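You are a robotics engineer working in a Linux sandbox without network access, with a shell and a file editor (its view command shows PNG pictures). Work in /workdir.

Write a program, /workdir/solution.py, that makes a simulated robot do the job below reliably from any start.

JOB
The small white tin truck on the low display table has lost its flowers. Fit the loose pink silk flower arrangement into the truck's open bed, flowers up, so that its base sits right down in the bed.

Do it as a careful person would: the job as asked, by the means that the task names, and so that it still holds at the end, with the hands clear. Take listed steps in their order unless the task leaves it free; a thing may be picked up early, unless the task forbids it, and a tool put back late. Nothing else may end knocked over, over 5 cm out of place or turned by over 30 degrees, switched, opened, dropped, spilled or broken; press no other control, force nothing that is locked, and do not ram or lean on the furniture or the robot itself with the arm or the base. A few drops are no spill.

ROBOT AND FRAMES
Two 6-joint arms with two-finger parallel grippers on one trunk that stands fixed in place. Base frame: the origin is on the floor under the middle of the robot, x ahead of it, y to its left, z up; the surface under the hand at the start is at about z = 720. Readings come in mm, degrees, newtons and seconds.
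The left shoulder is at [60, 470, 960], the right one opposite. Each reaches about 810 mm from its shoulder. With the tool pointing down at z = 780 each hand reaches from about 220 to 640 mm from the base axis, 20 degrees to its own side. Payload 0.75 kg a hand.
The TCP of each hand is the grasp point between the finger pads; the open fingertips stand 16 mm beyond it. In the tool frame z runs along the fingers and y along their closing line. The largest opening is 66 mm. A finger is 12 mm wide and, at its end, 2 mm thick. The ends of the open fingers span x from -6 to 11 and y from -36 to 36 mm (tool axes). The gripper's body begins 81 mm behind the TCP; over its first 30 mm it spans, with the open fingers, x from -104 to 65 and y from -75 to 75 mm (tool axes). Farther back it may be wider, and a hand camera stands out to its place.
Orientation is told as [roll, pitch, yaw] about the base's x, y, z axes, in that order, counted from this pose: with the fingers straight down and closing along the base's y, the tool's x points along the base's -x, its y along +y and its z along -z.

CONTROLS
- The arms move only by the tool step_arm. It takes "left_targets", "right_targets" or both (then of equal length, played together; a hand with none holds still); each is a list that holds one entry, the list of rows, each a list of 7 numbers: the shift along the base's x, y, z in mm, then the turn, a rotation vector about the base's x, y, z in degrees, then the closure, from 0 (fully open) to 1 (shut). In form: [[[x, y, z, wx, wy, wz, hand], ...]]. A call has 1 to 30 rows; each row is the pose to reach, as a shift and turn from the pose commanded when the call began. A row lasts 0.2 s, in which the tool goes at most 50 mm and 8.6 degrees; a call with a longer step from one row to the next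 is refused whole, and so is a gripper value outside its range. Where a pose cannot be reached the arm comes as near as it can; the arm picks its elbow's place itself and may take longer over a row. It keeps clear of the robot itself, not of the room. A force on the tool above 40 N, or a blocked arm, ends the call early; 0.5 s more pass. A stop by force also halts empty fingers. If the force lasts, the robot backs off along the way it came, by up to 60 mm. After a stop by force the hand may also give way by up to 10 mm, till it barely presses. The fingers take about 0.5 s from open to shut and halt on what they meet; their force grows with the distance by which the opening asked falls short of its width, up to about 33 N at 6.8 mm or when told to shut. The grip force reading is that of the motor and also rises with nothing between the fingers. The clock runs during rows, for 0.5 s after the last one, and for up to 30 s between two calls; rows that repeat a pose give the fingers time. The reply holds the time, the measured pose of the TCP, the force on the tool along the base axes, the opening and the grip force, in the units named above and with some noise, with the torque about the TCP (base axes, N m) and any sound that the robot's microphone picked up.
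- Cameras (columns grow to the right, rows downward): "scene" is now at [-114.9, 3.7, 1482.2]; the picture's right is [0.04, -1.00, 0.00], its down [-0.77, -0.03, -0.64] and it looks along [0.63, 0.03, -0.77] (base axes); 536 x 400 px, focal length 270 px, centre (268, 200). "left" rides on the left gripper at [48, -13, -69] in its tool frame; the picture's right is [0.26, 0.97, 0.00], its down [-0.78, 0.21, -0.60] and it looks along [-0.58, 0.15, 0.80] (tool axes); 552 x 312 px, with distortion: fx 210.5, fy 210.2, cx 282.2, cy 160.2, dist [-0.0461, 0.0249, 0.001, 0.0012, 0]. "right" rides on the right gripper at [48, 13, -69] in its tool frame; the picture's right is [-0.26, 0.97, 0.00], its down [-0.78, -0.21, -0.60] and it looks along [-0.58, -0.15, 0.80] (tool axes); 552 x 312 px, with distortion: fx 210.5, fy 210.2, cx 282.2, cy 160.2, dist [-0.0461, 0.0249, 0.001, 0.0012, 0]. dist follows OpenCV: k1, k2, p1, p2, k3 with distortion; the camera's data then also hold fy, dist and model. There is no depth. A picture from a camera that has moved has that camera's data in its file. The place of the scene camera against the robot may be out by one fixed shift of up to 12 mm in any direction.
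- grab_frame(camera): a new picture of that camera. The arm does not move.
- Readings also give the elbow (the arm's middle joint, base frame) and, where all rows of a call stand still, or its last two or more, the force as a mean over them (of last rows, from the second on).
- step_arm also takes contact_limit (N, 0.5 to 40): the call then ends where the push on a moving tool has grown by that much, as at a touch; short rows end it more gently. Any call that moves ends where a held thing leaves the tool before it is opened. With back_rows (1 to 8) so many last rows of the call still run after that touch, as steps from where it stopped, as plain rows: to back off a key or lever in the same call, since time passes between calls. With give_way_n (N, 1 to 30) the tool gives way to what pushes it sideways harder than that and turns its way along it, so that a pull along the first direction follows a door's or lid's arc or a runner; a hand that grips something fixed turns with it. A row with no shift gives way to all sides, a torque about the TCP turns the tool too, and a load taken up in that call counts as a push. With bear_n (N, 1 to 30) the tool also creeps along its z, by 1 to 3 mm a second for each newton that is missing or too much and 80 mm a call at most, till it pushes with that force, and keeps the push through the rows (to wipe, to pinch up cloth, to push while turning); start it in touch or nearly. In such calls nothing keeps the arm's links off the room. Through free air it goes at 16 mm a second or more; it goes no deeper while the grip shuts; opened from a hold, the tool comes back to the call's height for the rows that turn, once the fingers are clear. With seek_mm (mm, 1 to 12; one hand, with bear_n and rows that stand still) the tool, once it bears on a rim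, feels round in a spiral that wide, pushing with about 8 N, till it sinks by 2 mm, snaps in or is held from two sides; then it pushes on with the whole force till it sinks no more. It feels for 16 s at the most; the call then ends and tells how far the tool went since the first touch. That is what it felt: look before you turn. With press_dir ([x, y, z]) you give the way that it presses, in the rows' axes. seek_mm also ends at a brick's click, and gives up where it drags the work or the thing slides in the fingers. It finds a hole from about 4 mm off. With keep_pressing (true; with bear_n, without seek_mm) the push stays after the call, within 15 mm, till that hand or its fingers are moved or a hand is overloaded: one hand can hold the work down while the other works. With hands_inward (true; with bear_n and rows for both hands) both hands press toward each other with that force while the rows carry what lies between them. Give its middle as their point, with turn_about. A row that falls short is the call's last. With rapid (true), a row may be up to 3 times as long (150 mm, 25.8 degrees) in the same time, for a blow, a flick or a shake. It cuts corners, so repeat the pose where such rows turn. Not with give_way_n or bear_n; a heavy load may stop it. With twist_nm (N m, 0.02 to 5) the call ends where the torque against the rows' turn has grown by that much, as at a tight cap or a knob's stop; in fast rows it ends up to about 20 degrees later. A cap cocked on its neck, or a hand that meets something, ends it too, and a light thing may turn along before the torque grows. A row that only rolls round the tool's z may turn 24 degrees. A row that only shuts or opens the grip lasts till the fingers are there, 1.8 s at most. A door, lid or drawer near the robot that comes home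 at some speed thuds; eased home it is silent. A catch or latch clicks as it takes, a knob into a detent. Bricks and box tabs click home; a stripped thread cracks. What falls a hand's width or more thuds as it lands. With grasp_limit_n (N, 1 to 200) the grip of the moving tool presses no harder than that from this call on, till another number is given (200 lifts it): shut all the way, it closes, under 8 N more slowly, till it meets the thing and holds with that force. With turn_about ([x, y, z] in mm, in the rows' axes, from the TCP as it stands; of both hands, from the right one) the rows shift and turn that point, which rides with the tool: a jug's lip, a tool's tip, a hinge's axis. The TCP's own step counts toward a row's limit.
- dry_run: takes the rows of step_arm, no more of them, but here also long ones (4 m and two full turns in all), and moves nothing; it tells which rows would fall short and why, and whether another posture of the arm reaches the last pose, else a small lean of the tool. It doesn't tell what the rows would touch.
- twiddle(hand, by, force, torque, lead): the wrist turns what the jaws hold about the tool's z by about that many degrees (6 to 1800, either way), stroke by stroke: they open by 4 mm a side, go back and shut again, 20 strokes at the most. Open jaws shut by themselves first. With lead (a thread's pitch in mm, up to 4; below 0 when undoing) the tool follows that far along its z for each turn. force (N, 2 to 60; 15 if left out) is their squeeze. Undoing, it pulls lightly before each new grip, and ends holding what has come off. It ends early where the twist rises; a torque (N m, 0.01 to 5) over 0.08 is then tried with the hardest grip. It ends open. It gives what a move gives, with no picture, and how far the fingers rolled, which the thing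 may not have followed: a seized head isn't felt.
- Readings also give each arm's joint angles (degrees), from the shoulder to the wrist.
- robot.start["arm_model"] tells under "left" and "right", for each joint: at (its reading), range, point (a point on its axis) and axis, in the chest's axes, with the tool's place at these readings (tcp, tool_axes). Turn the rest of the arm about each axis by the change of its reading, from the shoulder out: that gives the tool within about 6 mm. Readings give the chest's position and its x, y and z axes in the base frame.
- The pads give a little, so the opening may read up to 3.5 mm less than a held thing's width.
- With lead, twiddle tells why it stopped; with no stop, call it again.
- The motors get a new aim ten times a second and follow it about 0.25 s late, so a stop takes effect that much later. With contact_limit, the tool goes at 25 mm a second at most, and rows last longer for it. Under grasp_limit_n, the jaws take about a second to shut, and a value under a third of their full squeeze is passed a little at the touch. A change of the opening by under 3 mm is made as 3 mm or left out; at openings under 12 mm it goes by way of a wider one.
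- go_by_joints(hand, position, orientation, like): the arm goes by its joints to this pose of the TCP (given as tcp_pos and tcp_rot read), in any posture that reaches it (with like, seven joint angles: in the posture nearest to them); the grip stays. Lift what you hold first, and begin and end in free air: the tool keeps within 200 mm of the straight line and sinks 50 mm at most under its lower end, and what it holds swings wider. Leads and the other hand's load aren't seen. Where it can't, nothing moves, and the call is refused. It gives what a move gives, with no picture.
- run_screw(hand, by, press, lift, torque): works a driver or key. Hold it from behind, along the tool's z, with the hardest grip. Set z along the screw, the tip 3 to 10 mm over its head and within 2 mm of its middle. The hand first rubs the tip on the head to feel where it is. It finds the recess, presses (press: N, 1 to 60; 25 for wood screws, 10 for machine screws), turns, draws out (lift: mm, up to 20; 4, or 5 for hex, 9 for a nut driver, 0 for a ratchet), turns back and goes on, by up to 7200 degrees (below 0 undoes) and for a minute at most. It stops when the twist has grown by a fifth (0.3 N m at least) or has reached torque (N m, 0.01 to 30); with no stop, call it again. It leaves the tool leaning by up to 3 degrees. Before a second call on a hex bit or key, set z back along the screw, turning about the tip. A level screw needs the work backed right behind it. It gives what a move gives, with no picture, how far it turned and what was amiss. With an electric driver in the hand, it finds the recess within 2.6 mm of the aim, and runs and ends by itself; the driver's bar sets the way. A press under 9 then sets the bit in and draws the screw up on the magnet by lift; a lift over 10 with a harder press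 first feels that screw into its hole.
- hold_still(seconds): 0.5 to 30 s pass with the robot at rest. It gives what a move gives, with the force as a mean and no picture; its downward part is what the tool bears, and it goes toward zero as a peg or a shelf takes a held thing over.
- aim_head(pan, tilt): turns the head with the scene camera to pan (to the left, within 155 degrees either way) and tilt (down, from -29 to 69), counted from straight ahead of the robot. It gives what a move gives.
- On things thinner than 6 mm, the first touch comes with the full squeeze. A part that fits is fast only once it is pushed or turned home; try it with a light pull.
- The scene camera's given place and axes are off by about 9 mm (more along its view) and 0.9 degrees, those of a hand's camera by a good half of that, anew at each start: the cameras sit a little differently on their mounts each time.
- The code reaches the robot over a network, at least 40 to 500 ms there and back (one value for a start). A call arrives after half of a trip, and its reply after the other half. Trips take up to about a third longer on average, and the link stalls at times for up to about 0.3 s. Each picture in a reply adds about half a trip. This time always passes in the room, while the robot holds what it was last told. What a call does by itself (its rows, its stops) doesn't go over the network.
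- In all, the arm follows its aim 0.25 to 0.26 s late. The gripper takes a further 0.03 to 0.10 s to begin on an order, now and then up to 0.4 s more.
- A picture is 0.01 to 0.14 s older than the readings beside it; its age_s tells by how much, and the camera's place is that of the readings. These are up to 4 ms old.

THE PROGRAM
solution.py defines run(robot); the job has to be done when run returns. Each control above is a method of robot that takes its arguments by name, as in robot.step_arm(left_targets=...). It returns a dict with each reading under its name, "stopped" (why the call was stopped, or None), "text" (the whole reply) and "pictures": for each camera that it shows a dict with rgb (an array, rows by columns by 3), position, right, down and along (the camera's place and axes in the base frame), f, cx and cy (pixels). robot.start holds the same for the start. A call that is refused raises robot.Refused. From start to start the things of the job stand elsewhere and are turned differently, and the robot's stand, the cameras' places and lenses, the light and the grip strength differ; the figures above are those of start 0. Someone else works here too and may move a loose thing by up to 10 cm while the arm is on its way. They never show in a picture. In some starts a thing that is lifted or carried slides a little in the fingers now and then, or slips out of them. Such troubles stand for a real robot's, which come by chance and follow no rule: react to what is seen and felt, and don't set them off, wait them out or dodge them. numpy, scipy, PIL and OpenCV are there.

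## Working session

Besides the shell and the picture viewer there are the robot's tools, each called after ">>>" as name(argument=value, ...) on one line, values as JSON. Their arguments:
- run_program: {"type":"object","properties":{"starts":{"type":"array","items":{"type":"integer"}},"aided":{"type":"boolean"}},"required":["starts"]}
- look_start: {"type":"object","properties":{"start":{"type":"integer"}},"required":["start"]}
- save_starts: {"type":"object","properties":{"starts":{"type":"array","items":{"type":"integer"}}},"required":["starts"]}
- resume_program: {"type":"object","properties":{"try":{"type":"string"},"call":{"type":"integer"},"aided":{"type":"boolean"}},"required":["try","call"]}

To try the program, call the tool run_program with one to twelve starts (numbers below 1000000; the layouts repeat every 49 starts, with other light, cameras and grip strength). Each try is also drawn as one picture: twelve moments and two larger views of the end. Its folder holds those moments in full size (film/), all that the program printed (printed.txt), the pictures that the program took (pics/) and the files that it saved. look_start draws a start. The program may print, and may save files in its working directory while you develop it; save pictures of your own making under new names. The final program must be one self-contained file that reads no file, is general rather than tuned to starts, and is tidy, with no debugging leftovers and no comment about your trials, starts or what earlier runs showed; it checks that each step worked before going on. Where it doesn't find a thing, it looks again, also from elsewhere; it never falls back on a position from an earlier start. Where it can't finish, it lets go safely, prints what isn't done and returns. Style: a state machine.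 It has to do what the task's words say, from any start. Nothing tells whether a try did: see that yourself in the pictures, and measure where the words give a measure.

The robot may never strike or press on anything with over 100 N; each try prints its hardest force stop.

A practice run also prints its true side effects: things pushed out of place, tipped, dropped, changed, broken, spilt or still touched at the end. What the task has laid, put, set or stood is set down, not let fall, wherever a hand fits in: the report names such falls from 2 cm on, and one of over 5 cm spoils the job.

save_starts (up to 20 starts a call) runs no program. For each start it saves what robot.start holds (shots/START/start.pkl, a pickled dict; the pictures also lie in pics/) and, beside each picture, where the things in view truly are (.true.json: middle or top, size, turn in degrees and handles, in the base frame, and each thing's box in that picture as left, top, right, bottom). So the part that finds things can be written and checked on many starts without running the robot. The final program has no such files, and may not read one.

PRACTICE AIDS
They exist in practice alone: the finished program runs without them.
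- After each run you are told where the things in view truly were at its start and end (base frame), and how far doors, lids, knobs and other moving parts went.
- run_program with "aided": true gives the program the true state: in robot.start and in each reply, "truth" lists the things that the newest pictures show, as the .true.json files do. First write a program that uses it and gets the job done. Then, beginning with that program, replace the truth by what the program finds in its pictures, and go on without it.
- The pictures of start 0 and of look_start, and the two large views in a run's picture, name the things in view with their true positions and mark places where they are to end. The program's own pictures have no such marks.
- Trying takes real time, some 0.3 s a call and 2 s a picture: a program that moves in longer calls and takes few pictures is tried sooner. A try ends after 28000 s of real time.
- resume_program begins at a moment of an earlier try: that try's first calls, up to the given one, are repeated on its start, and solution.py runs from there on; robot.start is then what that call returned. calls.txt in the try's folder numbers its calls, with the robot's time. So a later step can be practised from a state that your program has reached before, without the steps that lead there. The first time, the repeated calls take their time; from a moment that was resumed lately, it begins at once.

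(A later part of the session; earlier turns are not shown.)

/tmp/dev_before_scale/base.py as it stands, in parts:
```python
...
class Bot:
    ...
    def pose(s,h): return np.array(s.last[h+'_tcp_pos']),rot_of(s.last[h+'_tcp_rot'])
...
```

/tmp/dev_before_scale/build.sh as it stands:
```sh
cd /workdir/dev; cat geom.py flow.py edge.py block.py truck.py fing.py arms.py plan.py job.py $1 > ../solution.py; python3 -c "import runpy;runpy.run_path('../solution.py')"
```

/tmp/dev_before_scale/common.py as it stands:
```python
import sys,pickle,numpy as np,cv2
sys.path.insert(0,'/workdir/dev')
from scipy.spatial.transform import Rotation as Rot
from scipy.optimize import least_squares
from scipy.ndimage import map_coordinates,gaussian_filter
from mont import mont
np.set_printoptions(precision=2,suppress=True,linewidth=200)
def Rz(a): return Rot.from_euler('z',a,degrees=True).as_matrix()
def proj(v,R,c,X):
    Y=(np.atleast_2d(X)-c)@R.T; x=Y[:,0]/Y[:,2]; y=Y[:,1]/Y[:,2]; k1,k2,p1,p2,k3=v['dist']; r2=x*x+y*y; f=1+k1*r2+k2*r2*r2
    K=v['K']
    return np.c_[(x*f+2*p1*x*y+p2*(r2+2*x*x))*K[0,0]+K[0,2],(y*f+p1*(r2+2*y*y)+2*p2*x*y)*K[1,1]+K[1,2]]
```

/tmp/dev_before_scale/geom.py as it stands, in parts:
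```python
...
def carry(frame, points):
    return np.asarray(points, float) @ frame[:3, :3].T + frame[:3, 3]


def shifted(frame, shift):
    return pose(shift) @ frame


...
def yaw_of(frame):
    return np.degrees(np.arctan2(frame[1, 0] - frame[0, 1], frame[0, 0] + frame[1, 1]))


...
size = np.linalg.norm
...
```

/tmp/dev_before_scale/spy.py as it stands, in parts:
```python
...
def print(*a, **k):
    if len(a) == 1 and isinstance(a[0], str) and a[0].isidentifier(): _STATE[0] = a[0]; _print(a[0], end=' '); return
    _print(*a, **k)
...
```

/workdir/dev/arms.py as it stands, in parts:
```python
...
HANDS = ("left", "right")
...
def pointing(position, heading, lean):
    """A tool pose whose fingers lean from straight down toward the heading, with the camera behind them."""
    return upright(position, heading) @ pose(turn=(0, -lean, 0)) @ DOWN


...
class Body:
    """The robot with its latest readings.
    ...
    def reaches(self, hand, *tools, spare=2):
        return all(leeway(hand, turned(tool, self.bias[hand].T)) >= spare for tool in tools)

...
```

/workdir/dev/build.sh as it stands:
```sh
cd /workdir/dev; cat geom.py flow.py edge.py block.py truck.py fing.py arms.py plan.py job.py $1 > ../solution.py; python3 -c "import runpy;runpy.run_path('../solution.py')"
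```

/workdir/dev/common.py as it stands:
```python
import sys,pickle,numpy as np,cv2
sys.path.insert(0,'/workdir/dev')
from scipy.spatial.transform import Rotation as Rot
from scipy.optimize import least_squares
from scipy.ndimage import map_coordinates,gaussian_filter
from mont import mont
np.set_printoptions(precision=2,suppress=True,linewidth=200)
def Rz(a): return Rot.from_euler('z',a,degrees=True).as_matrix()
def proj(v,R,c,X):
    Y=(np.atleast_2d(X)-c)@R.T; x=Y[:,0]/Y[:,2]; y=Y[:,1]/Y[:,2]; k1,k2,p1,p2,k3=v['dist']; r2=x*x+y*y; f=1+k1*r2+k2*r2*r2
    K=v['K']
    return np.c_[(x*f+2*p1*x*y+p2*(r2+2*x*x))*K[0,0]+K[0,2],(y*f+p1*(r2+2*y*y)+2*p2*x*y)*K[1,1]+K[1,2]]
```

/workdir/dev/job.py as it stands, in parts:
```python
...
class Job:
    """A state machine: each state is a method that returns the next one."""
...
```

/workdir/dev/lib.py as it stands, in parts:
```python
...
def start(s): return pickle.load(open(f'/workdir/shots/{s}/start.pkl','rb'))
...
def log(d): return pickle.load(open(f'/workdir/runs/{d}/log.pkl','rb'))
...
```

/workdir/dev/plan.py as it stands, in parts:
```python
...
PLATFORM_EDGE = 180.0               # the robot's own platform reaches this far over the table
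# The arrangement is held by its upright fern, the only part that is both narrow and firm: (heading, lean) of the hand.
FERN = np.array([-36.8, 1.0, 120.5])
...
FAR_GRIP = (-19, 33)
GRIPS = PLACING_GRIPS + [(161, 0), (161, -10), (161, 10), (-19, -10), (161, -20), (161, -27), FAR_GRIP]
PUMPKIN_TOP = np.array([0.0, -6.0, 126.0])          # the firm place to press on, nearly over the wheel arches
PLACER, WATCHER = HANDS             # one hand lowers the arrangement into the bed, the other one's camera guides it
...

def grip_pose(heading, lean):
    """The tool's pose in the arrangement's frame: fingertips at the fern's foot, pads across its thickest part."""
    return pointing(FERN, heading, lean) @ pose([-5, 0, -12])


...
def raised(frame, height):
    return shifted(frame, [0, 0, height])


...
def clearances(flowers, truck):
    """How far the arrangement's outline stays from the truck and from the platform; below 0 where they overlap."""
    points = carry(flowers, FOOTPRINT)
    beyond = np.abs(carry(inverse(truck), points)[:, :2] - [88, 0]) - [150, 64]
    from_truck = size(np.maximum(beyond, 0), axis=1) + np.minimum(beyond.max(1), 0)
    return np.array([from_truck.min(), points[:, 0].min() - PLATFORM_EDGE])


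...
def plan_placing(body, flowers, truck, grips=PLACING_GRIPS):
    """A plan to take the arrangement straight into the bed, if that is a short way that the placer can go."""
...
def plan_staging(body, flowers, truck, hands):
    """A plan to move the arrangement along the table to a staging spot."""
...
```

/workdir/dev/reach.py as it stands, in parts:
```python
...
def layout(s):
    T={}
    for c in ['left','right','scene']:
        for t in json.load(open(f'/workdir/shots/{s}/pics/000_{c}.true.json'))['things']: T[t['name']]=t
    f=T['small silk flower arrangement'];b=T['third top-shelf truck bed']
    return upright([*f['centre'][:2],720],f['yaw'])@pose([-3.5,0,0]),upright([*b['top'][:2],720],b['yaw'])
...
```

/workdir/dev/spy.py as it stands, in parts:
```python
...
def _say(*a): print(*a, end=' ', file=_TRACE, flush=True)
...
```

>>> run_program(starts=[133,134,135,136,137,138,139,140], aided=true)

```text
start 133: the program ran to its end; ended at 175 s after 76 calls; force stops 0; side effects: none; picture: runs/047_start133/film.png
truly, at the start (base frame, mm): small silk flower arrangement middle [358.0, -241.0, 793.0], turned 45.0 degrees; third top-shelf truck bed top [417.0, 0.0, 751.0], turned 0.0 degrees; third top-shelf truck rear wheels middle [408.0, 0.0, 747.0], turned to 0.0 degrees (shut 0.0, open 360.0); small tin truck middle [505.0, 0.0, 804.0], turned 0.0 degrees; boxwood sprig middle [697.0, -277.0, 740.0], turned 0.0 degrees; third top-shelf truck front wheels middle [595.0, 0.0, 747.0], turned to 0.0 degrees (shut 0.0, open 360.0)
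truly, at the end (base frame, mm): small silk flower arrangement middle [332.0, -147.0, 782.0], turned 30.0 degrees; third top-shelf truck bed top [417.0, 0.0, 751.0], turned 0.0 degrees; navy ceramic pumpkin middle [528.0, 418.0, 814.0], turned -93.0 degrees; candle lid middle [734.0, 280.0, 1059.0], turned -92.0 degrees; candle lid middle [742.0, 380.0, 1059.0], turned -88.0 degrees; jar candle middle [734.0, 280.0, 1004.0], turned -92.0 degrees; jar candle middle [742.0, 380.0, 1004.0], turned -88.0 degrees
truly, parts that move: third top-shelf truck rear wheels turns from 0 (shut) to 360 (open) degrees: 0 at the start, 0 to 0.1 on the way, 0.1 at the end; third top-shelf truck front wheels turns from 0 (shut) to 360 (open) degrees: 0 at the start, 0 to 0.1 on the way, 0.1 at the end
Not done: the flowers don't sit in the truck's bed, because the step 'survey' keeps failing
survey6 sight_truck5 look5 stand_up2

start 134: the program ran to its end; ended at 99 s after 40 calls; force stops 0; side effects: none; picture: runs/047_start134/film.png
truly, at the start (base frame, mm): small silk flower arrangement middle [420.0, -207.0, 793.0], turned 97.0 degrees; third top-shelf truck bed top [467.0, 50.0, 751.0], turned 0.0 degrees; third top-shelf truck rear wheels middle [458.0, 50.0, 747.0], turned to 0.0 degrees (shut 0.0, open 360.0); small tin truck middle [555.0, 50.0, 804.0], turned 0.0 degrees; boxwood sprig middle [747.0, -227.0, 740.0], turned 0.0 degrees
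truly, at the end (base frame, mm): small silk flower arrangement middle [407.0, -219.0, 793.0], turned 88.0 degrees; third top-shelf truck bed top [467.0, 50.0, 751.0], turned 0.0 degrees; third top-shelf truck rear wheels middle [458.0, 50.0, 747.0], turned to 0.0 degrees (shut 0.0, open 360.0); small tin truck middle [555.0, 50.0, 804.0], turned 0.0 degrees; boxwood sprig middle [747.0, -227.0, 740.0], turned 0.0 degrees; navy ceramic pumpkin middle [578.0, 468.0, 814.0], turned -93.0 degrees; third top-shelf truck front wheels middle [645.0, 50.0, 747.0], turned to 0.0 degrees (shut 0.0, open 360.0)
truly, parts that move: third top-shelf truck rear wheels turns from 0 (shut) to 360 (open) degrees: 0 at the start, 0 to 0 on the way, 0 at the end; third top-shelf truck front wheels turns from 0 (shut) to 360 (open) degrees: 0 at the start, 0 to 0 on the way, 0 at the end
survey3 sight_truck3 look3

start 135: the program ran to its end; ended at 145 s after 70 calls; force stops 0; side effects: none; picture: runs/047_start135/film.png
truly, at the start (base frame, mm): small silk flower arrangement middle [379.0, -178.0, 793.0], turned 158.0 degrees; third top-shelf truck bed top [467.0, 50.0, 751.0], turned 0.0 degrees; third top-shelf truck rear wheels middle [458.0, 50.0, 747.0], turned to 0.0 degrees (shut 0.0, open 360.0); small tin truck middle [555.0, 50.0, 804.0], turned 0.0 degrees
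truly, at the end (base frame, mm): small silk flower arrangement middle [395.0, -233.0, 782.0], turned 170.0 degrees; third top-shelf truck bed top [467.0, 50.0, 751.0], turned 0.0 degrees; navy ceramic pumpkin middle [578.0, 468.0, 814.0], turned -93.0 degrees
truly, parts that move: third top-shelf truck rear wheels turns from 0 (shut) to 360 (open) degrees: 0 at the start, 0 to 0 on the way, 0 at the end; third top-shelf truck front wheels turns from 0 (shut) to 360 (open) degrees: 0 at the start, 0 to 0 on the way, 0 at the end
Not done: the flowers don't sit in the truck's bed, because the step 'survey' keeps failing
survey6 sight_truck5 look5

start 136: the program ran to its end; ended at 79 s after 39 calls; force stops 0; side effects: none; picture: runs/047_start136/film.png
truly, at the start (base frame, mm): small silk flower arrangement middle [418.0, -205.0, 793.0], turned 26.0 degrees; third top-shelf truck bed top [467.0, 50.0, 751.0], turned 0.0 degrees; third top-shelf truck rear wheels middle [458.0, 50.0, 747.0], turned to 0.0 degrees (shut 0.0, open 360.0); small tin truck middle [555.0, 50.0, 804.0], turned 0.0 degrees
truly, at the end (base frame, mm): small silk flower arrangement middle [409.0, -211.0, 793.0], turned 49.0 degrees; third top-shelf truck bed top [467.0, 50.0, 751.0], turned 0.0 degrees; third top-shelf truck rear wheels middle [458.0, 50.0, 747.0], turned to 0.0 degrees (shut 0.0, open 360.0); small tin truck middle [555.0, 50.0, 804.0], turned 0.0 degrees; navy ceramic pumpkin middle [578.0, 468.0, 814.0], turned -93.0 degrees; boxwood sprig middle [747.0, -227.0, 740.0], turned 0.0 degrees; third top-shelf truck front wheels middle [645.0, 50.0, 747.0], turned to 0.0 degrees (shut 0.0, open 360.0)
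truly, parts that move: third top-shelf truck rear wheels turns from 0 (shut) to 360 (open) degrees: 0 at the start, 0 to 0 on the way, 0 at the end; third top-shelf truck front wheels turns from 0 (shut) to 360 (open) degrees: 0 at the start, 0 to 0 on the way, 0 at the end
survey3 sight_truck3 look3

start 137: the program ran to its end; ended at 94 s after 32 calls; force stops 0; side effects: none; picture: runs/047_start137/film.png
truly, at the start (base frame, mm): small silk flower arrangement middle [450.0, -178.0, 793.0], turned -78.0 degrees; third top-shelf truck bed top [467.0, 50.0, 751.0], turned 0.0 degrees; third top-shelf truck rear wheels middle [458.0, 50.0, 747.0], turned to 0.0 degrees (shut 0.0, open 360.0); small tin truck middle [555.0, 50.0, 804.0], turned 0.0 degrees
truly, at the end (base frame, mm): small silk flower arrangement middle [406.0, -259.0, 784.0], turned -66.0 degrees; third top-shelf truck bed top [467.0, 50.0, 751.0], turned 0.0 degrees; navy ceramic pumpkin middle [578.0, 468.0, 814.0], turned -93.0 degrees
truly, parts that move: third top-shelf truck rear wheels turns from 0 (shut) to 360 (open) degrees: 0 at the start, 0 to 0 on the way, 0 at the end; third top-shelf truck front wheels turns from 0 (shut) to 360 (open) degrees: 0 at the start, 0 to 0 on the way, 0 at the end
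Not done: the flowers don't sit in the truck's bed, because the arrangement has fallen over where no hand can stand it up
survey2 sight_truck2

start 138: the program ran to its end; ended at 45 s after 20 calls; force stops 0; side effects: none; picture: runs/047_start138/film.png
truly, at the start (base frame, mm): small silk flower arrangement middle [386.0, -145.0, 793.0], turned 137.0 degrees; third top-shelf truck bed top [517.0, 50.0, 751.0], turned 0.0 degrees; third top-shelf truck rear wheels middle [508.0, 50.0, 747.0], turned to 0.0 degrees (shut 0.0, open 360.0); small tin truck middle [605.0, 50.0, 804.0], turned 0.0 degrees
truly, at the end (base frame, mm): small silk flower arrangement middle [431.0, -171.0, 793.0], turned 139.0 degrees; third top-shelf truck bed top [517.0, 50.0, 751.0], turned 0.0 degrees; third top-shelf truck rear wheels middle [508.0, 50.0, 747.0], turned to 0.0 degrees (shut 0.0, open 360.0); small tin truck middle [605.0, 50.0, 804.0], turned 0.0 degrees; boxwood sprig middle [797.0, -227.0, 740.0], turned 0.0 degrees; third top-shelf truck front wheels middle [695.0, 50.0, 747.0], turned to 0.0 degrees (shut 0.0, open 360.0); navy ceramic pumpkin middle [628.0, 468.0, 814.0], turned -93.0 degrees
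truly, parts that move: third top-shelf truck rear wheels turns from 0 (shut) to 360 (open) degrees: 0 at the start, 0 to 0 on the way, 0 at the end; third top-shelf truck front wheels turns from 0 (shut) to 360 (open) degrees: 0 at the start, 0 to 0 on the way, 0 at the end

start 139: the program ran to its end; ended at 130 s after 61 calls; force stops 0; side effects: none; picture: runs/047_start139/film.png
truly, at the start (base frame, mm): small silk flower arrangement middle [372.0, -212.0, 793.0], turned 157.0 degrees; third top-shelf truck bed top [467.0, 50.0, 751.0], turned 0.0 degrees; third top-shelf truck rear wheels middle [458.0, 50.0, 747.0], turned to 0.0 degrees (shut 0.0, open 360.0); small tin truck middle [555.0, 50.0, 804.0], turned 0.0 degrees
truly, at the end (base frame, mm): small silk flower arrangement middle [381.0, -144.0, 793.0], turned 173.0 degrees; third top-shelf truck bed top [467.0, 50.0, 751.0], turned 0.0 degrees; third top-shelf truck rear wheels middle [458.0, 50.0, 747.0], turned to 0.0 degrees (shut 0.0, open 360.0); small tin truck middle [555.0, 50.0, 804.0], turned 0.0 degrees; third top-shelf truck front wheels middle [645.0, 50.0, 747.0], turned to 0.0 degrees (shut 0.0, open 360.0); navy ceramic pumpkin middle [578.0, 468.0, 814.0], turned -93.0 degrees; boxwood sprig middle [747.0, -227.0, 740.0], turned 0.0 degrees
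truly, parts that move: third top-shelf truck rear wheels turns from 0 (shut) to 360 (open) degrees: 0 at the start, 0 to 0 on the way, 0 at the end; third top-shelf truck front wheels turns from 0 (shut) to 360 (open) degrees: 0 at the start, 0 to 0 on the way, 0 at the end
survey4 sight_truck4 look4 choose3 stand_up2

start 140: the program ran to its end; ended at 42 s after 21 calls; force stops 0; side effects: none; picture: runs/047_start140/film.png
truly, at the start (base frame, mm): small silk flower arrangement middle [459.0, -148.0, 793.0], turned -145.0 degrees; third top-shelf truck bed top [467.0, 50.0, 751.0], turned 0.0 degrees; third top-shelf truck rear wheels middle [458.0, 50.0, 747.0], turned to 0.0 degrees (shut 0.0, open 360.0); small tin truck middle [555.0, 50.0, 804.0], turned 0.0 degrees
truly, at the end (base frame, mm): small silk flower arrangement middle [556.0, -144.0, 793.0], turned -147.0 degrees; third top-shelf truck bed top [467.0, 50.0, 751.0], turned 0.0 degrees; navy ceramic pumpkin middle [578.0, 468.0, 814.0], turned -93.0 degrees
truly, parts that move: third top-shelf truck rear wheels turns from 0 (shut) to 360 (open) degrees: 0 at the start, 0 to 0 on the way, 0 at the end; third top-shelf truck front wheels turns from 0 (shut) to 360 (open) degrees: 0 at the start, 0 to 0 on the way, 0 at the end
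Not done: the flowers don't sit in the truck's bed, because no hand can reach the arrangement's fern
```

```bash
cd /workdir/dev; for s in 133 134 135 136 137 138 139 140; do echo "== $s"; grep -v "^sight_truck\|^choose\|^grasp" ../runs/047_start$s/trace.txt | sed 's/B\[.*//' | cut -c1-150 | tail -n +3; done
```

```text
== 133
look@23 #4r F16.7 true [-62 -241 0] y45 t0 
approach@26 #5r H13.5 true [-62 -241 0] y45 t0 
survey@48 #6s true [-73 -204 -11] y35 t68 
look@60 #9r F3.6 D26.0 #10r F3.9 D22.6 #11r F4.7 D33.0 true [-73 -204 -11] y35 t68 
stand_up@72 
survey@90 #12s true [-85 -172 -11] y31 t68 
look@102 #15r F4.1 D35.0 true [-85 -172 -11] y31 t68 
stand_up@105 
survey@121 #16s true [-88 -147 -11] y30 t68 
look@134 #19r F4.5 D27.2 #20r F4.7 D20.0 #21r F4.3 D27.0 true [-88 -147 -11] y30 t68 
survey@147 #22s true [-88 -147 -11] y30 t68 
look@159 #25r F4.2 D27.3 #26r F3.8 D19.4 #27r F4.0 D25.3 true [-88 -147 -11] y30 t68 
give_up@170 
== 134
look@18 #3r F13.1 true [-50 -257 0] y97 t0 
approach@21 #4r H15.7 true [-50 -257 0] y97 t0 
survey@42 #5s true [-107 -266 -11] y83 t68 
look@55 #8r F4.3 D31.9 true [-107 -266 -11] y83 t68 
stand_up@58 
survey@78 #9s true [-63 -269 0] y88 t0 
look@95 #12r F13.7 true [-63 -269 0] y88 t0 
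== 135
look@16 #3r F12.0 true [-91 -228 0] y158 t0 
approach@19 #4r H11.1 true [-91 -228 0] y158 t0 
survey@40 #5s true [-75 -283 -11] y170 t68 
look@53 #8r F4.0 D30.0 #9r F4.0 D27.9 #10r F4.8 D19.1 true [-75 -283 -11] y170 t68 
survey@65 #11s true [-75 -283 -11] y170 t68 
look@78 #14r F4.2 D23.9 #15r F3.9 D29.0 #16r F3.6 D27.9 true [-75 -283 -11] y170 t68 
survey@90 #17s true [-75 -283 -11] y170 t68 
look@104 #20r F4.1 D22.3 #21r F4.0 D27.6 #22r F3.7 D26.8 true [-75 -283 -11] y170 t68 
survey@116 #23s true [-75 -283 -11] y170 t68 
look@129 #26r F4.3 D29.9 #27r F4.2 D27.9 #28r F4.2 D26.9 true [-75 -283 -11] y170 t68 
give_up@141 
== 136
look@15 #3r F16.3 true [-52 -255 0] y26 t0 
approach@18 #4r H11.9 true [-52 -255 0] y26 t0 
survey@34 #5s true [-108 -230 -11] y47 t68 
look@45 #8r F4.4 D34.4 true [-108 -230 -11] y47 t68 
stand_up@47 
survey@64 #9s true [-61 -261 0] y49 t0 
look@76 #12r F14.2 true [-61 -261 0] y49 t0 
== 137
look@16 #3r F14.5 true [-20 -228 0] y-78 t0 
approach@18 #4r H13.6 true [-20 -228 0] y-78 t0 
survey@73 #5s true [-64 -309 -9] y-66 t66 
look@87 #8r F4.8 D35.8 true [-64 -309 -9] y-66 t66 
stand_up@90 
give_up@90 
== 138
look@18 #3r F13.7 true [-134 -195 0] y137 t0 
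approach@21 #4r H2.7 F7.3 true [-89 -223 0] y139 t0 
approach@27 #5r H16.0 true [-89 -223 0] y139 t0 
== 139
look@17 #3r F13.7 true [-98 -262 0] y157 t0 
approach@20 #4r H2.0 F8.5 true [-34 -218 0] y160 t0 
approach@27 #5r H16.4 true [-34 -218 0] y160 t0 
survey@53 #6s true [-108 -270 -11] y166 t68 
look@65 #9r F4.6 D25.2 #10r F4.6 D36.1 true [-108 -270 -11] y166 t68 
stand_up@72 
survey@86 #11s true [-108 -270 -11] y166 t68 
look@97 #14r F3.9 D25.4 #15r F4.3 D36.2 true [-108 -270 -11] y166 t68 
stand_up@102 
survey@117 #16s true [-89 -194 0] y173 t0 
look@128 #19r F14.4 true [-89 -194 0] y173 t0 
== 140
look@17 #3r F15.4 true [-11 -198 0] y-145 t0 
approach@20 #4r H14.6 true [-11 -198 0] y-145 t0 
approach@36 #5r H3.0 F12.4 true [86 -194 0] y-147 t0 
give_up@37 
```

```bash
cd /workdir/dev; cat tplan.py; cat ../runs/047_start140/trace.txt; cat ../runs/047_start137/trace.txt | head -12; python3 - <<'E'
import glob,re
import numpy as np
# how far did others move the arrangement?
from lib import *
for d in sorted(glob.glob('/workdir/runs/0[34]*_start*')):
    try: L=log(d.split('/')[-1])
    except Exception as e: continue
    P=[(l['tag'],l['truth']['F']) for l in L if 'F' in l.get('truth',{})]
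    for (ta,a),(tb,b) in zip(P,P[1:]):
        dd=np.subtract(b['centre'],a['centre'])
        if tb=='approach' and size(dd)>15 and ta in('look','approach') and a['tilt']<3 and b['tilt']<3: print(d[-12:],ta,a['centre'],dd,b['yaw']-a['yaw'])
E
```

```text
import sys; sys.path.insert(0,'/workdir/dev')
from lib import *
class R: start=start(0)
b=Body(R); seen=set()
el=lambda h,*T:min(joints_for(h,t)[2] for t in T)
for s in range(49):
    F,T=layout(s); t0=time.time(); S=F
    p=plan_placing(b,F,T) or plan_staging(b,F,T,('right','left')); msg=''
    if p and not p.into_bed:
        S=p.path[-1]; r=inverse(T)@S; msg='st %s %d,%d e%d -> %s %d'%(p.hand[0],yaw_of(p.grip@DOWN),tilt_of(p.grip@DOWN),el(p.hand,F@p.grip,S@p.grip),r[:2,3].round(),yaw_of(r)); p=plan_placing(b,S,T)
    w=p and list(watch_places(b,T,[T@x@p.grip for x in (ARRIVAL,SEATED)]))
    print(s,T[:2,3].round(),msg,p and 'lean %d e%d,%d'%(round(tilt_of(p.grip@DOWN)),el('left',S@p.grip,raised(S,55)@p.grip),el('left',*[x@p.grip for x in p.path+[T@HOVER,T@SEATED]])),w and len(w),'%.0fs'%(time.time()-t0))

survey@0 #0s true [-11 -198 0] y-145 t0 B[467 50 751 0] 
sight_truck@7 #1l #2r 
look@17 #3r F15.4 true [-11 -198 0] y-145 t0 B[467 50 751 0] 
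choose@20 right False 161 0 
approach@20 #4r H14.6 true [-11 -198 0] y-145 t0 B[467 50 751 0] 
grasp@24 gap 0.0 g0.0> 
approach@36 #5r H3.0 F12.4 true [86 -194 0] y-147 t0 B[467 50 751 0] 
choose@37 
give_up@37 
survey@0 #0s true [-20 -228 0] y-78 t0 B[467 50 751 0] 
sight_truck@5 #1l #2r 
look@16 #3r F14.5 true [-20 -228 0] y-78 t0 B[467 50 751 0] 
choose@18 right False -19 10 
approach@18 #4r H13.6 true [-20 -228 0] y-78 t0 B[467 50 751 0] 
grasp@27 gap 8.5 topple -1 
survey@73 #5s true [-64 -309 -9] y-66 t66 B[467 50 751 0] 
sight_truck@79 #6l #7r 
look@87 #8r F4.8 D35.8 true [-64 -309 -9] y-66 t66 B[467 50 751 0] 
stand_up@90 
give_up@90 /034_start16 look [315.0, -116.0, 793.0] [ 94. -10.   0.] -1.0
/035_start16 look [373.0, -83.0, 793.0] [21. 12.  0.] 0.0
/036_start27 look [329.0, -121.0, 793.0] [ 79. -15.   0.] 1.0
/037_start16 look [315.0, -116.0, 793.0] [ 83. -23.   0.] -1.0
s/037_start4 look [340.0, -146.0, 793.0] [-28.  70.   0.] -1.0
/038_start10 look [319.0, -204.0, 793.0] [ 7. 64.  0.] 2.0
/038_start10 approach [326.0, -140.0, 793.0] [ 2. 25.  0.] -1.0
/039_start10 approach [319.0, -204.0, 793.0] [ 71. -24.   0.] 4.0
/041_start10 look [319.0, -204.0, 793.0] [66.  5.  0.] 0.0
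/041_start34 look [320.0, -151.0, 793.0] [ 86. -41.   0.] 1.0
/041_start56 look [397.0, -243.0, 793.0] [40. 41.  0.] -1.0
/042_start10 look [319.0, -204.0, 793.0] [71.  9.  0.] -3.0
/042_start19 look [361.0, -92.0, 793.0] [ 60. -11.   0.] 2.0
/042_start20 look [300.0, -154.0, 793.0] [52. 50.  0.] -1.0
043_start101 look [292.0, -206.0, 793.0] [89. 14.  0.] 0.0
043_start113 look [384.0, -154.0, 793.0] [53. 56.  0.] 0.0
/043_start98 look [360.0, -178.0, 793.0] [ 33. -27.   0.] 0.0
047_start138 look [386.0, -145.0, 793.0] [ 45. -28.   0.] 2.0
047_start139 look [372.0, -212.0, 793.0] [64. 44.  0.] 3.0
047_start140 approach [459.0, -148.0, 793.0] [97.  4.  0.] -2.0
```

```bash
cd /workdir/dev; cat > tcover.py <<'E'
import sys; sys.path.insert(0,'/workdir/dev')
from lib import *
from multiprocessing import Pool
class R: start=start(0)
b=Body(R)
def one(s):
    F0,T=layout(s); out=[]
    for r,a in itertools.product((65,100),(-40,-10,20,50,90)):
        F=shifted(F0,[r*np.cos(np.radians(a)),r*np.sin(np.radians(a)),0])
        if clearances(F,T)[0]<-10: continue
        t0=time.time()
        picks=[(h[0],g) for h in HANDS for g in GRIPS if b.reaches(h,F@grip_pose(*g),raised(F,55)@grip_pose(*g))]
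        p=plan_placing(b,F,T) or plan_staging(b,F,T,('right','left')) or plan_placing(b,F,T,[FAR_GRIP])
        out.append((s,r,a,p is not None,len(picks),F[:2,3].round(),round(yaw_of(F)),round(clearances(F,T)[0]),round(time.time()-t0)))
    return out
if __name__=='__main__':
    with Pool(2) as P: res=sum(P.map(one,range(49),1),[])
    print(len(res),sum(not r[3] for r in res),'slowest',max(r[-1] for r in res))
    for r in res:
        if not r[3]: print(*r)
E
time timeout 560 python3 tcover.py
```

```text
437 10 slowest 8
5 100 20 False 0 [505. -57.] -101 6 0
6 65 20 False 0 [ 566. -131.] -66 27 0
6 65 50 False 0 [ 546. -103.] -66 0 0
6 100 -10 False 0 [ 603. -170.] -66 67 0
6 100 20 False 0 [ 599. -119.] -66 15 0
17 100 20 False 0 [ 590. -197.] 173 64 0
17 100 50 False 0 [ 561. -155.] 173 22 0
30 100 20 False 0 [ 561. -115.] -39 10 0
42 100 -10 False 0 [ 560. -163.] -145 60 0
42 100 20 False 0 [ 556. -112.] -145 8 0
real	3m57.691s
user	7m42.125s
sys	0m1.837s
```

```bash
cd /workdir/dev; cat > tcover2.py <<'E'
from lib import *
class R: start=start(0)
b=Body(R)
for s,r,a in ((5,100,20),(6,65,20),(6,65,50),(6,100,-10),(6,100,20),(17,100,20),(17,100,50),(30,100,20),(42,100,-10),(42,100,20)):
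    F0,T=layout(s); F=shifted(F0,[r*np.cos(np.radians(a)),r*np.sin(np.radians(a)),0]); ok=[]
    for h,head,lean,side in itertools.product(HANDS,(-19,161),(0,10,20,26,33,-10,-20,-27),(0,8,-8,15,-15,22,-22)):
        g=pointing(FERN,head,lean)@pose(turn=(side,0,0))@pose([-5,0,-12])
        if b.reaches(h,F@g,raised(F,55)@g): ok.append((abs(side),abs(lean),h[0],head,lean,side))
    sk=[]
    for h,head,lean,skew in itertools.product(HANDS,(-19,161),(0,10,20,26,33,-10,-20,-27),(15,-15,30,-30,45,-45)):
        g=grip_pose(head+skew,lean)
        if b.reaches(h,F@g,raised(F,55)@g): sk.append((abs(skew),abs(lean),h[0],head,lean,skew))
    print(s,r,a,carry(F,FERN)[:2].round(),round(yaw_of(F)),[o[2:] for o in sorted(ok)[:3]],'|',[o[2:] for o in sorted(sk)[:2]])
E
python3 tcover2.py; cat reach.py | head -30
```

```text
5 100 20 [513. -21.] -101 [('r', -19, -20, 0), ('r', 161, 20, 0), ('r', 161, 26, 0)] | [('r', -19, -20, 15), ('r', 161, 20, -15)]
6 65 20 [552. -97.] -66 [('r', -19, -20, 0), ('r', 161, 20, 0), ('r', 161, 26, 0)] | [('r', -19, -20, -15), ('r', 161, 20, -15)]
6 65 50 [532. -69.] -66 [('r', -19, -20, 0), ('r', 161, 20, 0), ('r', 161, 26, 0)] | [('r', -19, -20, -15), ('r', 161, 20, -15)]
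6 100 -10 [ 589. -136.] -66 [('r', -19, -27, 0), ('r', 161, 33, 0), ('r', -19, -10, -8)] | [('r', -19, -20, -15), ('r', 161, 20, -15)]
6 100 20 [584. -85.] -66 [('r', 161, 26, 8), ('r', -19, -27, -8), ('r', 161, 33, 8)] | [('r', -19, -27, -15), ('r', 161, 33, -15)]
17 100 20 [ 627. -203.] 173 [('r', -19, -20, 0), ('r', 161, 26, 0), ('r', -19, -27, 0)] | [('r', -19, -20, 15), ('r', 161, 20, 15)]
17 100 50 [ 597. -160.] 173 [('r', -19, -20, 0), ('r', 161, 20, 0), ('r', 161, 26, 0)] | [('r', -19, -20, 15), ('r', 161, 20, 15)]
30 100 20 [533. -91.] -39 [('r', -19, 0, -8), ('r', 161, 0, 8), ('r', -19, -10, -8)] | [('r', -19, -20, -15), ('r', 161, 20, -15)]
42 100 -10 [ 591. -143.] -145 [('r', -19, -20, 0), ('r', 161, 20, 0), ('r', 161, 26, 0)] | [('r', -19, -20, -15), ('r', 161, 20, -15)]
42 100 20 [587. -92.] -145 [('r', -19, -20, 0), ('r', 161, 20, 0), ('r', 161, 26, 0)] | [('r', 161, 20, 15), ('r', 161, 26, -15)]
from common import *
from geom import *
import json
DOWN = np.diag([-1.0, 1.0, -1.0])
def tool_pose(p,az,lean,roll=0):
    return pose(p,(0,0,az))@pose(turn=(0,-lean,0))@pose(turn=DOWN)@pose(turn=(0,0,roll))
def ik(h,T):
    m=np.diag([1,-1. if h=='left' else 1,1]); R=m@T[:3,:3]@m; w=m@T[:3,3]-199.7*R[:,2]-[60,-470,960]
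    L1,L2=305.9,300; d=size(w)
    if d>L1+L2-.1: return None,d
    q1=np.degrees(np.arctan2(w[1],w[0])); g=np.degrees(np.arccos((L1*L1+L2*L2-d*d)/2/L1/L2)); e=np.degrees(np.arcsin(w[2]/d)+np.arccos((L1*L1+d*d-L2*L2)/2/L1/d))
    q2=78.77-e; q4=191.23-g
    M=Rot.from_euler('ZY',[q1,q2+q4-90],degrees=True).as_matrix().T@R@Rot.from_euler('y',-90,degrees=True).as_matrix()
    return np.r_[q1,q2,q4,Rot.from_matrix(M).as_euler('XYX',degrees=True)],d
def layout(s):
    T={}
    for c in ['left','right','scene']:
        for t in json.load(open(f'/workdir/shots/{s}/pics/000_{c}.true.json'))['things']: T[t['name']]=t
    f=T['small silk flower arrangement'];b=T['third top-shelf truck bed']
    return upright([*f['centre'][:2],720],f['yaw'])@pose([-3.5,0,0]),upright([*b['top'][:2],720],b['yaw'])
if __name__=='__main__':
  for s in range(49):
    F,B=layout(s); best=[]
    for h in ['right','left']:
      for lean in range(0,61,5):
        for az in range(-180,180,10):
            G=tool_pose([18,-10,141],az,lean); ok=True; mg=1e9;Q=[]
            for T in (B@pose([0,0,105])@G,F@G,F@pose([0,0,105])@G):
                q,d=ik(h,T)
                if d>588 or q[2]>165 or not 15<q[4]<118 or abs(q[5])>163 or abs(q[3])>163 or q[1]>65: ok=False;break
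```

```bash
cd /workdir/dev; python3 - <<'E'
p=open('plan.py').read()
old=p[p.index('# The arrangement is held by'):p.index('PUMPKIN_TOP =')]
new='''# The arrangement is held by its upright fern, the only part that is both narrow and firm.
FERN = np.array([-36.8, 1.0, 120.5])
FERN_FORWARD = np.array([0.95, -0.32, 0.0])
# Grips on the fern, best first: the hand's heading, its lean that way and, if any, its lean to the side.
PLACING_GRIPS = [(-19, 10), (-19, 15), (-19, 20), (-19, 0), (-19, 26)]
FAR_GRIP = (-19, 33)
GRIPS = [*PLACING_GRIPS, (161, 0), (161, -10), (161, 10), (-19, -10), (161, -20), (161, -27), FAR_GRIP,
         (161, 20), (161, 27), (161, 33), *itertools.product((-19, 161), (0, 26), (8, -8))]
'''
p=p.replace(old,new)
p=p.replace('def grip_pose(heading, lean):','def grip_pose(heading, lean, side=0):').replace('return pointing(FERN, heading, lean) @ pose([-5, 0, -12])','return pointing(FERN, heading, lean) @ pose(turn=(side, 0, 0)) @ pose([-5, 0, -12])')
open('plan.py','w').write(p)
E
cat > x.py <<'E'

_G0 = list(GRIPS)
_ps = plan_staging
def plan_staging(body, flowers, truck, hands):
    global GRIPS
    for GRIPS in ([(161, 33)], [(161, 27)], [(161,26,8)], [(161,26,-8)], [(161,0,8)], [(161,0,-8)], _G0)[abs(int(body.robot.start['left_tcp_pos'][0]*10)) % 3:]:
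        p = _ps(body, flowers, truck, hands)
        if p: _say(GRIPS[0]); return p
_choose = Job.choose
def choose(self):
    if self.visits['stage'] > 0 and self.plan is None: return None
    return _choose(self)
Job.choose = choose
E
sh build.sh "spy.py x.py"; python3 - <<'E'
from lib import *
class R: start=start(0)
b=Body(R)
for g in ((161,33),(161,27),(161,26,8),(161,26,-8),(161,0,8)):
    print(g,[s for s in range(49) for F,T in [layout(s)] if not plan_placing(b,F,T) and b.reaches('right',F@grip_pose(*g),raised(F,55)@grip_pose(*g))][:25])
E
tail -3 ../runs/047_start140/calls.txt
```

```text
(161, 33) [0, 1, 2, 3, 4, 5, 6, 7, 8, 9, 10, 11, 12, 14, 15, 16, 17, 18, 19, 20, 21, 22, 23, 24, 25]
(161, 27) [0, 1, 2, 3, 4, 5, 6, 7, 8, 9, 10, 11, 12, 13, 14, 15, 16, 17, 18, 19, 20, 21, 22, 23, 24]
(161, 26, 8) [0, 1, 2, 3, 4, 5, 6, 7, 8, 9, 10, 11, 12, 13, 14, 15, 16, 17, 18, 19, 20, 21, 22, 23, 24]
(161, 26, -8) [0, 1, 2, 3, 4, 5, 6, 7, 8, 9, 10, 11, 12, 13, 14, 15, 16, 17, 18, 19, 20, 21, 22, 23, 24]
(161, 0, 8) [0, 1, 2, 3, 4, 5, 6, 7, 8, 9, 10, 11, 12, 13, 14, 15, 16, 17, 18, 19, 20, 21, 22, 23, 24]
19 37.2 s step_arm
20 37.5 s grab_frame
21 41.4 s step_arm
```

```bash
cd /workdir/dev; sed -i 's/% 3:\]/% 5:]/' x.py; sh build.sh "spy.py x.py"
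```

```text
(no output)
```

>>> run_program(starts=[152,153,164,177,189,141,142,143], aided=true)

```text
start 152: the program ran to its end; ended at 56 s after 22 calls; force stops 0; side effects: none; picture: runs/048_start152/film.png
truly, at the start (base frame, mm): small silk flower arrangement middle [410.0, -95.0, 793.0], turned -101.0 degrees; third top-shelf truck bed top [467.0, 100.0, 751.0], turned 0.0 degrees; third top-shelf truck rear wheels middle [458.0, 100.0, 747.0], turned to 0.0 degrees (shut 0.0, open 360.0); small tin truck middle [555.0, 100.0, 804.0], turned 0.0 degrees; boxwood sprig middle [747.0, -177.0, 740.0], turned 0.0 degrees
truly, at the end (base frame, mm): small silk flower arrangement middle [445.0, -122.0, 793.0], turned -12.0 degrees; third top-shelf truck bed top [467.0, 100.0, 751.0], turned 0.0 degrees; third top-shelf truck rear wheels middle [458.0, 100.0, 747.0], turned to 0.0 degrees (shut 0.0, open 360.0); small tin truck middle [555.0, 100.0, 804.0], turned 0.0 degrees; third top-shelf truck front wheels middle [645.0, 100.0, 747.0], turned to 0.0 degrees (shut 0.0, open 360.0); navy ceramic pumpkin middle [578.0, 518.0, 814.0], turned -93.0 degrees
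truly, parts that move: third top-shelf truck rear wheels turns from 0 (shut) to 360 (open) degrees: 0 at the start, 0 to 0 on the way, 0 at the end; third top-shelf truck front wheels turns from 0 (shut) to 360 (open) degrees: 0 at the start, 0 to 0 on the way, 0 at the end

start 153: the program ran to its end; ended at 60 s after 30 calls; force stops 0; side effects: none; picture: runs/048_start153/film.png
truly, at the start (base frame, mm): small silk flower arrangement middle [506.0, -156.0, 793.0], turned -66.0 degrees; third top-shelf truck bed top [517.0, 50.0, 751.0], turned 0.0 degrees; small tin truck middle [605.0, 50.0, 804.0], turned 0.0 degrees
truly, at the end (base frame, mm): small silk flower arrangement middle [375.0, -113.0, 793.0], turned -28.0 degrees; third top-shelf truck bed top [517.0, 50.0, 751.0], turned 0.0 degrees; third top-shelf truck rear wheels middle [508.0, 50.0, 747.0], turned to 0.0 degrees (shut 0.0, open 360.0); small tin truck middle [605.0, 50.0, 804.0], turned 0.0 degrees; third top-shelf truck front wheels middle [695.0, 50.0, 747.0], turned to 0.0 degrees (shut 0.0, open 360.0); navy ceramic pumpkin middle [628.0, 468.0, 814.0], turned -93.0 degrees
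truly, parts that move: third top-shelf truck rear wheels turns from 0 (shut) to 360 (open) degrees: 0 at the start, 0 to 0 on the way, 0 at the end; third top-shelf truck front wheels turns from 0 (shut) to 360 (open) degrees: 0 at the start, 0 to 0 on the way, 0 at the end

start 164: the program ran to its end; ended at 69 s after 23 calls; force stops 0; side effects: none; picture: runs/048_start164/film.png
truly, at the start (base frame, mm): small silk flower arrangement middle [493.0, -231.0, 793.0], turned 173.0 degrees; third top-shelf truck bed top [517.0, 0.0, 751.0], turned 0.0 degrees; third top-shelf truck rear wheels middle [508.0, 0.0, 747.0], turned to 0.0 degrees (shut 0.0, open 360.0); small tin truck middle [605.0, 0.0, 804.0], turned 0.0 degrees; navy ceramic pumpkin middle [628.0, 418.0, 814.0], turned -93.0 degrees
truly, at the end (base frame, mm): small silk flower arrangement middle [314.0, -75.0, 793.0], turned 4.0 degrees; third top-shelf truck bed top [517.0, 0.0, 751.0], turned 0.0 degrees; third top-shelf truck rear wheels middle [508.0, 0.0, 747.0], turned to 0.0 degrees (shut 0.0, open 360.0); small tin truck middle [605.0, 0.0, 804.0], turned 0.0 degrees; navy ceramic pumpkin middle [628.0, 418.0, 814.0], turned -93.0 degrees
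truly, parts that move: third top-shelf truck rear wheels turns from 0 (shut) to 360 (open) degrees: 0 at the start, 0 to 0 on the way, 0 at the end; third top-shelf truck front wheels turns from 0 (shut) to 360 (open) degrees: 0 at the start, 0 to 0 on the way, 0 at the end

start 177: the program ran to its end; ended at 79 s after 35 calls; force stops 0; side effects: none; picture: runs/048_start177/film.png
truly, at the start (base frame, mm): small silk flower arrangement middle [470.0, -151.0, 793.0], turned -39.0 degrees; third top-shelf truck bed top [467.0, 50.0, 751.0], turned 0.0 degrees; third top-shelf truck rear wheels middle [458.0, 50.0, 747.0], turned to 0.0 degrees (shut 0.0, open 360.0); small tin truck middle [555.0, 50.0, 804.0], turned 0.0 degrees
truly, at the end (base frame, mm): small silk flower arrangement middle [335.0, -119.0, 793.0], turned -30.0 degrees; third top-shelf truck bed top [467.0, 50.0, 751.0], turned 0.0 degrees; third top-shelf truck rear wheels middle [458.0, 50.0, 747.0], turned to 0.0 degrees (shut 0.0, open 360.0); small tin truck middle [555.0, 50.0, 804.0], turned 0.0 degrees; navy ceramic pumpkin middle [578.0, 468.0, 814.0], turned -93.0 degrees; third top-shelf truck front wheels middle [645.0, 50.0, 747.0], turned to 0.0 degrees (shut 0.0, open 360.0)
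truly, parts that move: third top-shelf truck rear wheels turns from 0 (shut) to 360 (open) degrees: 0 at the start, 0 to 0 on the way, 0 at the end; third top-shelf truck front wheels turns from 0 (shut) to 360 (open) degrees: 0 at the start, 0 to 0 on the way, 0 at the end

start 189: the program ran to its end; ended at 57 s after 22 calls; force stops 0; side effects: none; picture: runs/048_start189/film.png
truly, at the start (base frame, mm): small silk flower arrangement middle [459.0, -148.0, 793.0], turned -145.0 degrees; third top-shelf truck bed top [467.0, 50.0, 751.0], turned 0.0 degrees; third top-shelf truck rear wheels middle [458.0, 50.0, 747.0], turned to 0.0 degrees (shut 0.0, open 360.0); small tin truck middle [555.0, 50.0, 804.0], turned 0.0 degrees
truly, at the end (base frame, mm): small silk flower arrangement middle [324.0, -116.0, 793.0], turned -15.0 degrees; third top-shelf truck bed top [467.0, 50.0, 751.0], turned 0.0 degrees; third top-shelf truck rear wheels middle [458.0, 50.0, 747.0], turned to 0.0 degrees (shut 0.0, open 360.0); small tin truck middle [555.0, 50.0, 804.0], turned 0.0 degrees; navy ceramic pumpkin middle [578.0, 468.0, 814.0], turned -93.0 degrees; third top-shelf truck front wheels middle [645.0, 50.0, 747.0], turned to 0.0 degrees (shut 0.0, open 360.0)
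truly, parts that move: third top-shelf truck rear wheels turns from 0 (shut) to 360 (open) degrees: 0 at the start, 0 to 0 on the way, 0 at the end; third top-shelf truck front wheels turns from 0 (shut) to 360 (open) degrees: 0 at the start, 0 to 0 on the way, 0 at the end

start 141: the program ran to its end; ended at 65 s after 23 calls; force stops 0; side effects: none; picture: runs/048_start141/film.png
truly, at the start (base frame, mm): small silk flower arrangement middle [501.0, -187.0, 793.0], turned 109.0 degrees; third top-shelf truck bed top [517.0, 50.0, 751.0], turned 0.0 degrees; third top-shelf truck rear wheels middle [508.0, 50.0, 747.0], turned to 0.0 degrees (shut 0.0, open 360.0); small tin truck middle [605.0, 50.0, 804.0], turned 0.0 degrees; third top-shelf truck front wheels middle [695.0, 50.0, 747.0], turned to 0.0 degrees (shut 0.0, open 360.0)
truly, at the end (base frame, mm): small silk flower arrangement middle [359.0, -122.0, 793.0], turned -25.0 degrees; third top-shelf truck bed top [517.0, 50.0, 751.0], turned 0.0 degrees; third top-shelf truck rear wheels middle [508.0, 50.0, 747.0], turned to 0.0 degrees (shut 0.0, open 360.0); small tin truck middle [605.0, 50.0, 804.0], turned 0.0 degrees; navy ceramic pumpkin middle [628.0, 468.0, 814.0], turned -93.0 degrees; third top-shelf truck front wheels middle [695.0, 50.0, 747.0], turned to 0.0 degrees (shut 0.0, open 360.0)
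truly, parts that move: third top-shelf truck rear wheels turns from 0 (shut) to 360 (open) degrees: 0 at the start, 0 to 0 on the way, 0 at the end; third top-shelf truck front wheels turns from 0 (shut) to 360 (open) degrees: 0 at the start, 0 to 0 on the way, 0 at the end

start 142: the program ran to its end; ended at 68 s after 28 calls; force stops 0; side effects: none; picture: runs/048_start142/film.png
truly, at the start (base frame, mm): small silk flower arrangement middle [313.0, -254.0, 793.0], turned -104.0 degrees; third top-shelf truck bed top [467.0, 0.0, 751.0], turned 0.0 degrees; third top-shelf truck rear wheels middle [458.0, 0.0, 747.0], turned to 0.0 degrees (shut 0.0, open 360.0); small tin truck middle [555.0, 0.0, 804.0], turned 0.0 degrees
truly, at the end (base frame, mm): small silk flower arrangement middle [328.0, -123.0, 793.0], turned -27.0 degrees; third top-shelf truck bed top [467.0, 0.0, 751.0], turned 0.0 degrees; third top-shelf truck rear wheels middle [458.0, 0.0, 747.0], turned to 0.0 degrees (shut 0.0, open 360.0); small tin truck middle [555.0, 0.0, 804.0], turned 0.0 degrees; third top-shelf truck front wheels middle [645.0, 0.0, 747.0], turned to 0.0 degrees (shut 0.0, open 360.0); navy ceramic pumpkin middle [578.0, 418.0, 814.0], turned -93.0 degrees
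truly, parts that move: third top-shelf truck rear wheels turns from 0 (shut) to 360 (open) degrees: 0 at the start, 0 to 0 on the way, 0 at the end; third top-shelf truck front wheels turns from 0 (shut) to 360 (open) degrees: 0 at the start, 0 to 0 on the way, 0 at the end
survey2 sight_truck2 recover1

start 143: the program ran to its end; ended at 73 s after 32 calls; force stops 0; side effects: none; picture: runs/048_start143/film.png
truly, at the start (base frame, mm): small silk flower arrangement middle [301.0, -147.0, 793.0], turned -148.0 degrees; third top-shelf truck bed top [467.0, 50.0, 751.0], turned 0.0 degrees; third top-shelf truck rear wheels middle [458.0, 50.0, 747.0], turned to 0.0 degrees (shut 0.0, open 360.0); small tin truck middle [555.0, 50.0, 804.0], turned 0.0 degrees; third top-shelf truck front wheels middle [645.0, 50.0, 747.0], turned to 0.0 degrees (shut 0.0, open 360.0)
truly, at the end (base frame, mm): small silk flower arrangement middle [328.0, -111.0, 793.0], turned -19.0 degrees; third top-shelf truck bed top [467.0, 50.0, 751.0], turned 0.0 degrees; third top-shelf truck rear wheels middle [458.0, 50.0, 747.0], turned to 0.0 degrees (shut 0.0, open 360.0); small tin truck middle [555.0, 50.0, 804.0], turned 0.0 degrees; navy ceramic pumpkin middle [578.0, 468.0, 814.0], turned -93.0 degrees; third top-shelf truck front wheels middle [645.0, 50.0, 747.0], turned to 0.0 degrees (shut 0.0, open 360.0)
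truly, parts that move: third top-shelf truck rear wheels turns from 0 (shut) to 360 (open) degrees: 0 at the start, 0 to 0 on the way, 0 at the end; third top-shelf truck front wheels turns from 0 (shut) to 360 (open) degrees: 0 at the start, 0 to 0 on the way, 0 at the end
```

```bash
cd /workdir/dev; for s in 152 153 164 177 189 141 142 143; do echo "== $s" $(grep -v "^sight_truck\|^survey" ../runs/048_start$s/trace.txt | sed 's/B\[.*//; s/@[0-9]*//; s/\[STOP[^]]*\]/STOP/; s/true \[[^]]*\]//' | tail -n +3); done
```

```text
== 152 choose (161, 0, 8) right False 161 8 approach #4r H12.5 y-101 t0 grasp gap 8.8 stage g8.5> look #5r F14.9 y-12 t0
== 153 choose (161, 33) right False 161 33 approach #4r H9.4 F9.5 y-66 t0 grasp gap 16.3 g16.3> approach #5r H9.4 F9.4 y-64 t0 grasp gap 8.2 stage g8.2> look #6r F15.9 y-28 t0
== 164 choose (161, 33) right False 161 33 approach #4r H8.3 F8.8 y173 t0 grasp gap 8.0 stage g8.0> look #5r F16.4 y4 t0
== 177 choose (161, 26, -8) right False 163 27 approach #4r H6.3 F4.2 #5r H13.2 y-39 t0 grasp gap 16.1 g16.1> approach #6r H7.7 F7.5 y-38 t0 grasp gap 8.4 stage g8.4> look #7r F16.0 y-30 t0
== 189 choose (161, 27) right False 161 27 approach #4r H7.2 F7.2 y-145 t0 grasp gap 8.3 stage g8.3> look #5r F15.4 y-15 t0
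== 141 choose (161, 26, -8) right False 163 27 approach #4r H7.3 F3.9 y109 t0 grasp gap 8.8 stage g8.3> look #5r F18.6 y-25 t0
== 142 choose (161, 27) right False 161 27 approach #4r H9.3 F9.3 y-104 t0 grasp gap 8.1 stage recover g2.2> look #8r F10.2 y-27 t0
== 143 choose (161, 27) right False 161 27 approach #4r H8.0 F8.0 y-148 t0 grasp gap 18.0 g18.0> approach #5r H8.6 F8.6 y-146 t0 grasp gap 8.0 stage g7.6> look #6r F15.5 y-19 t0
```

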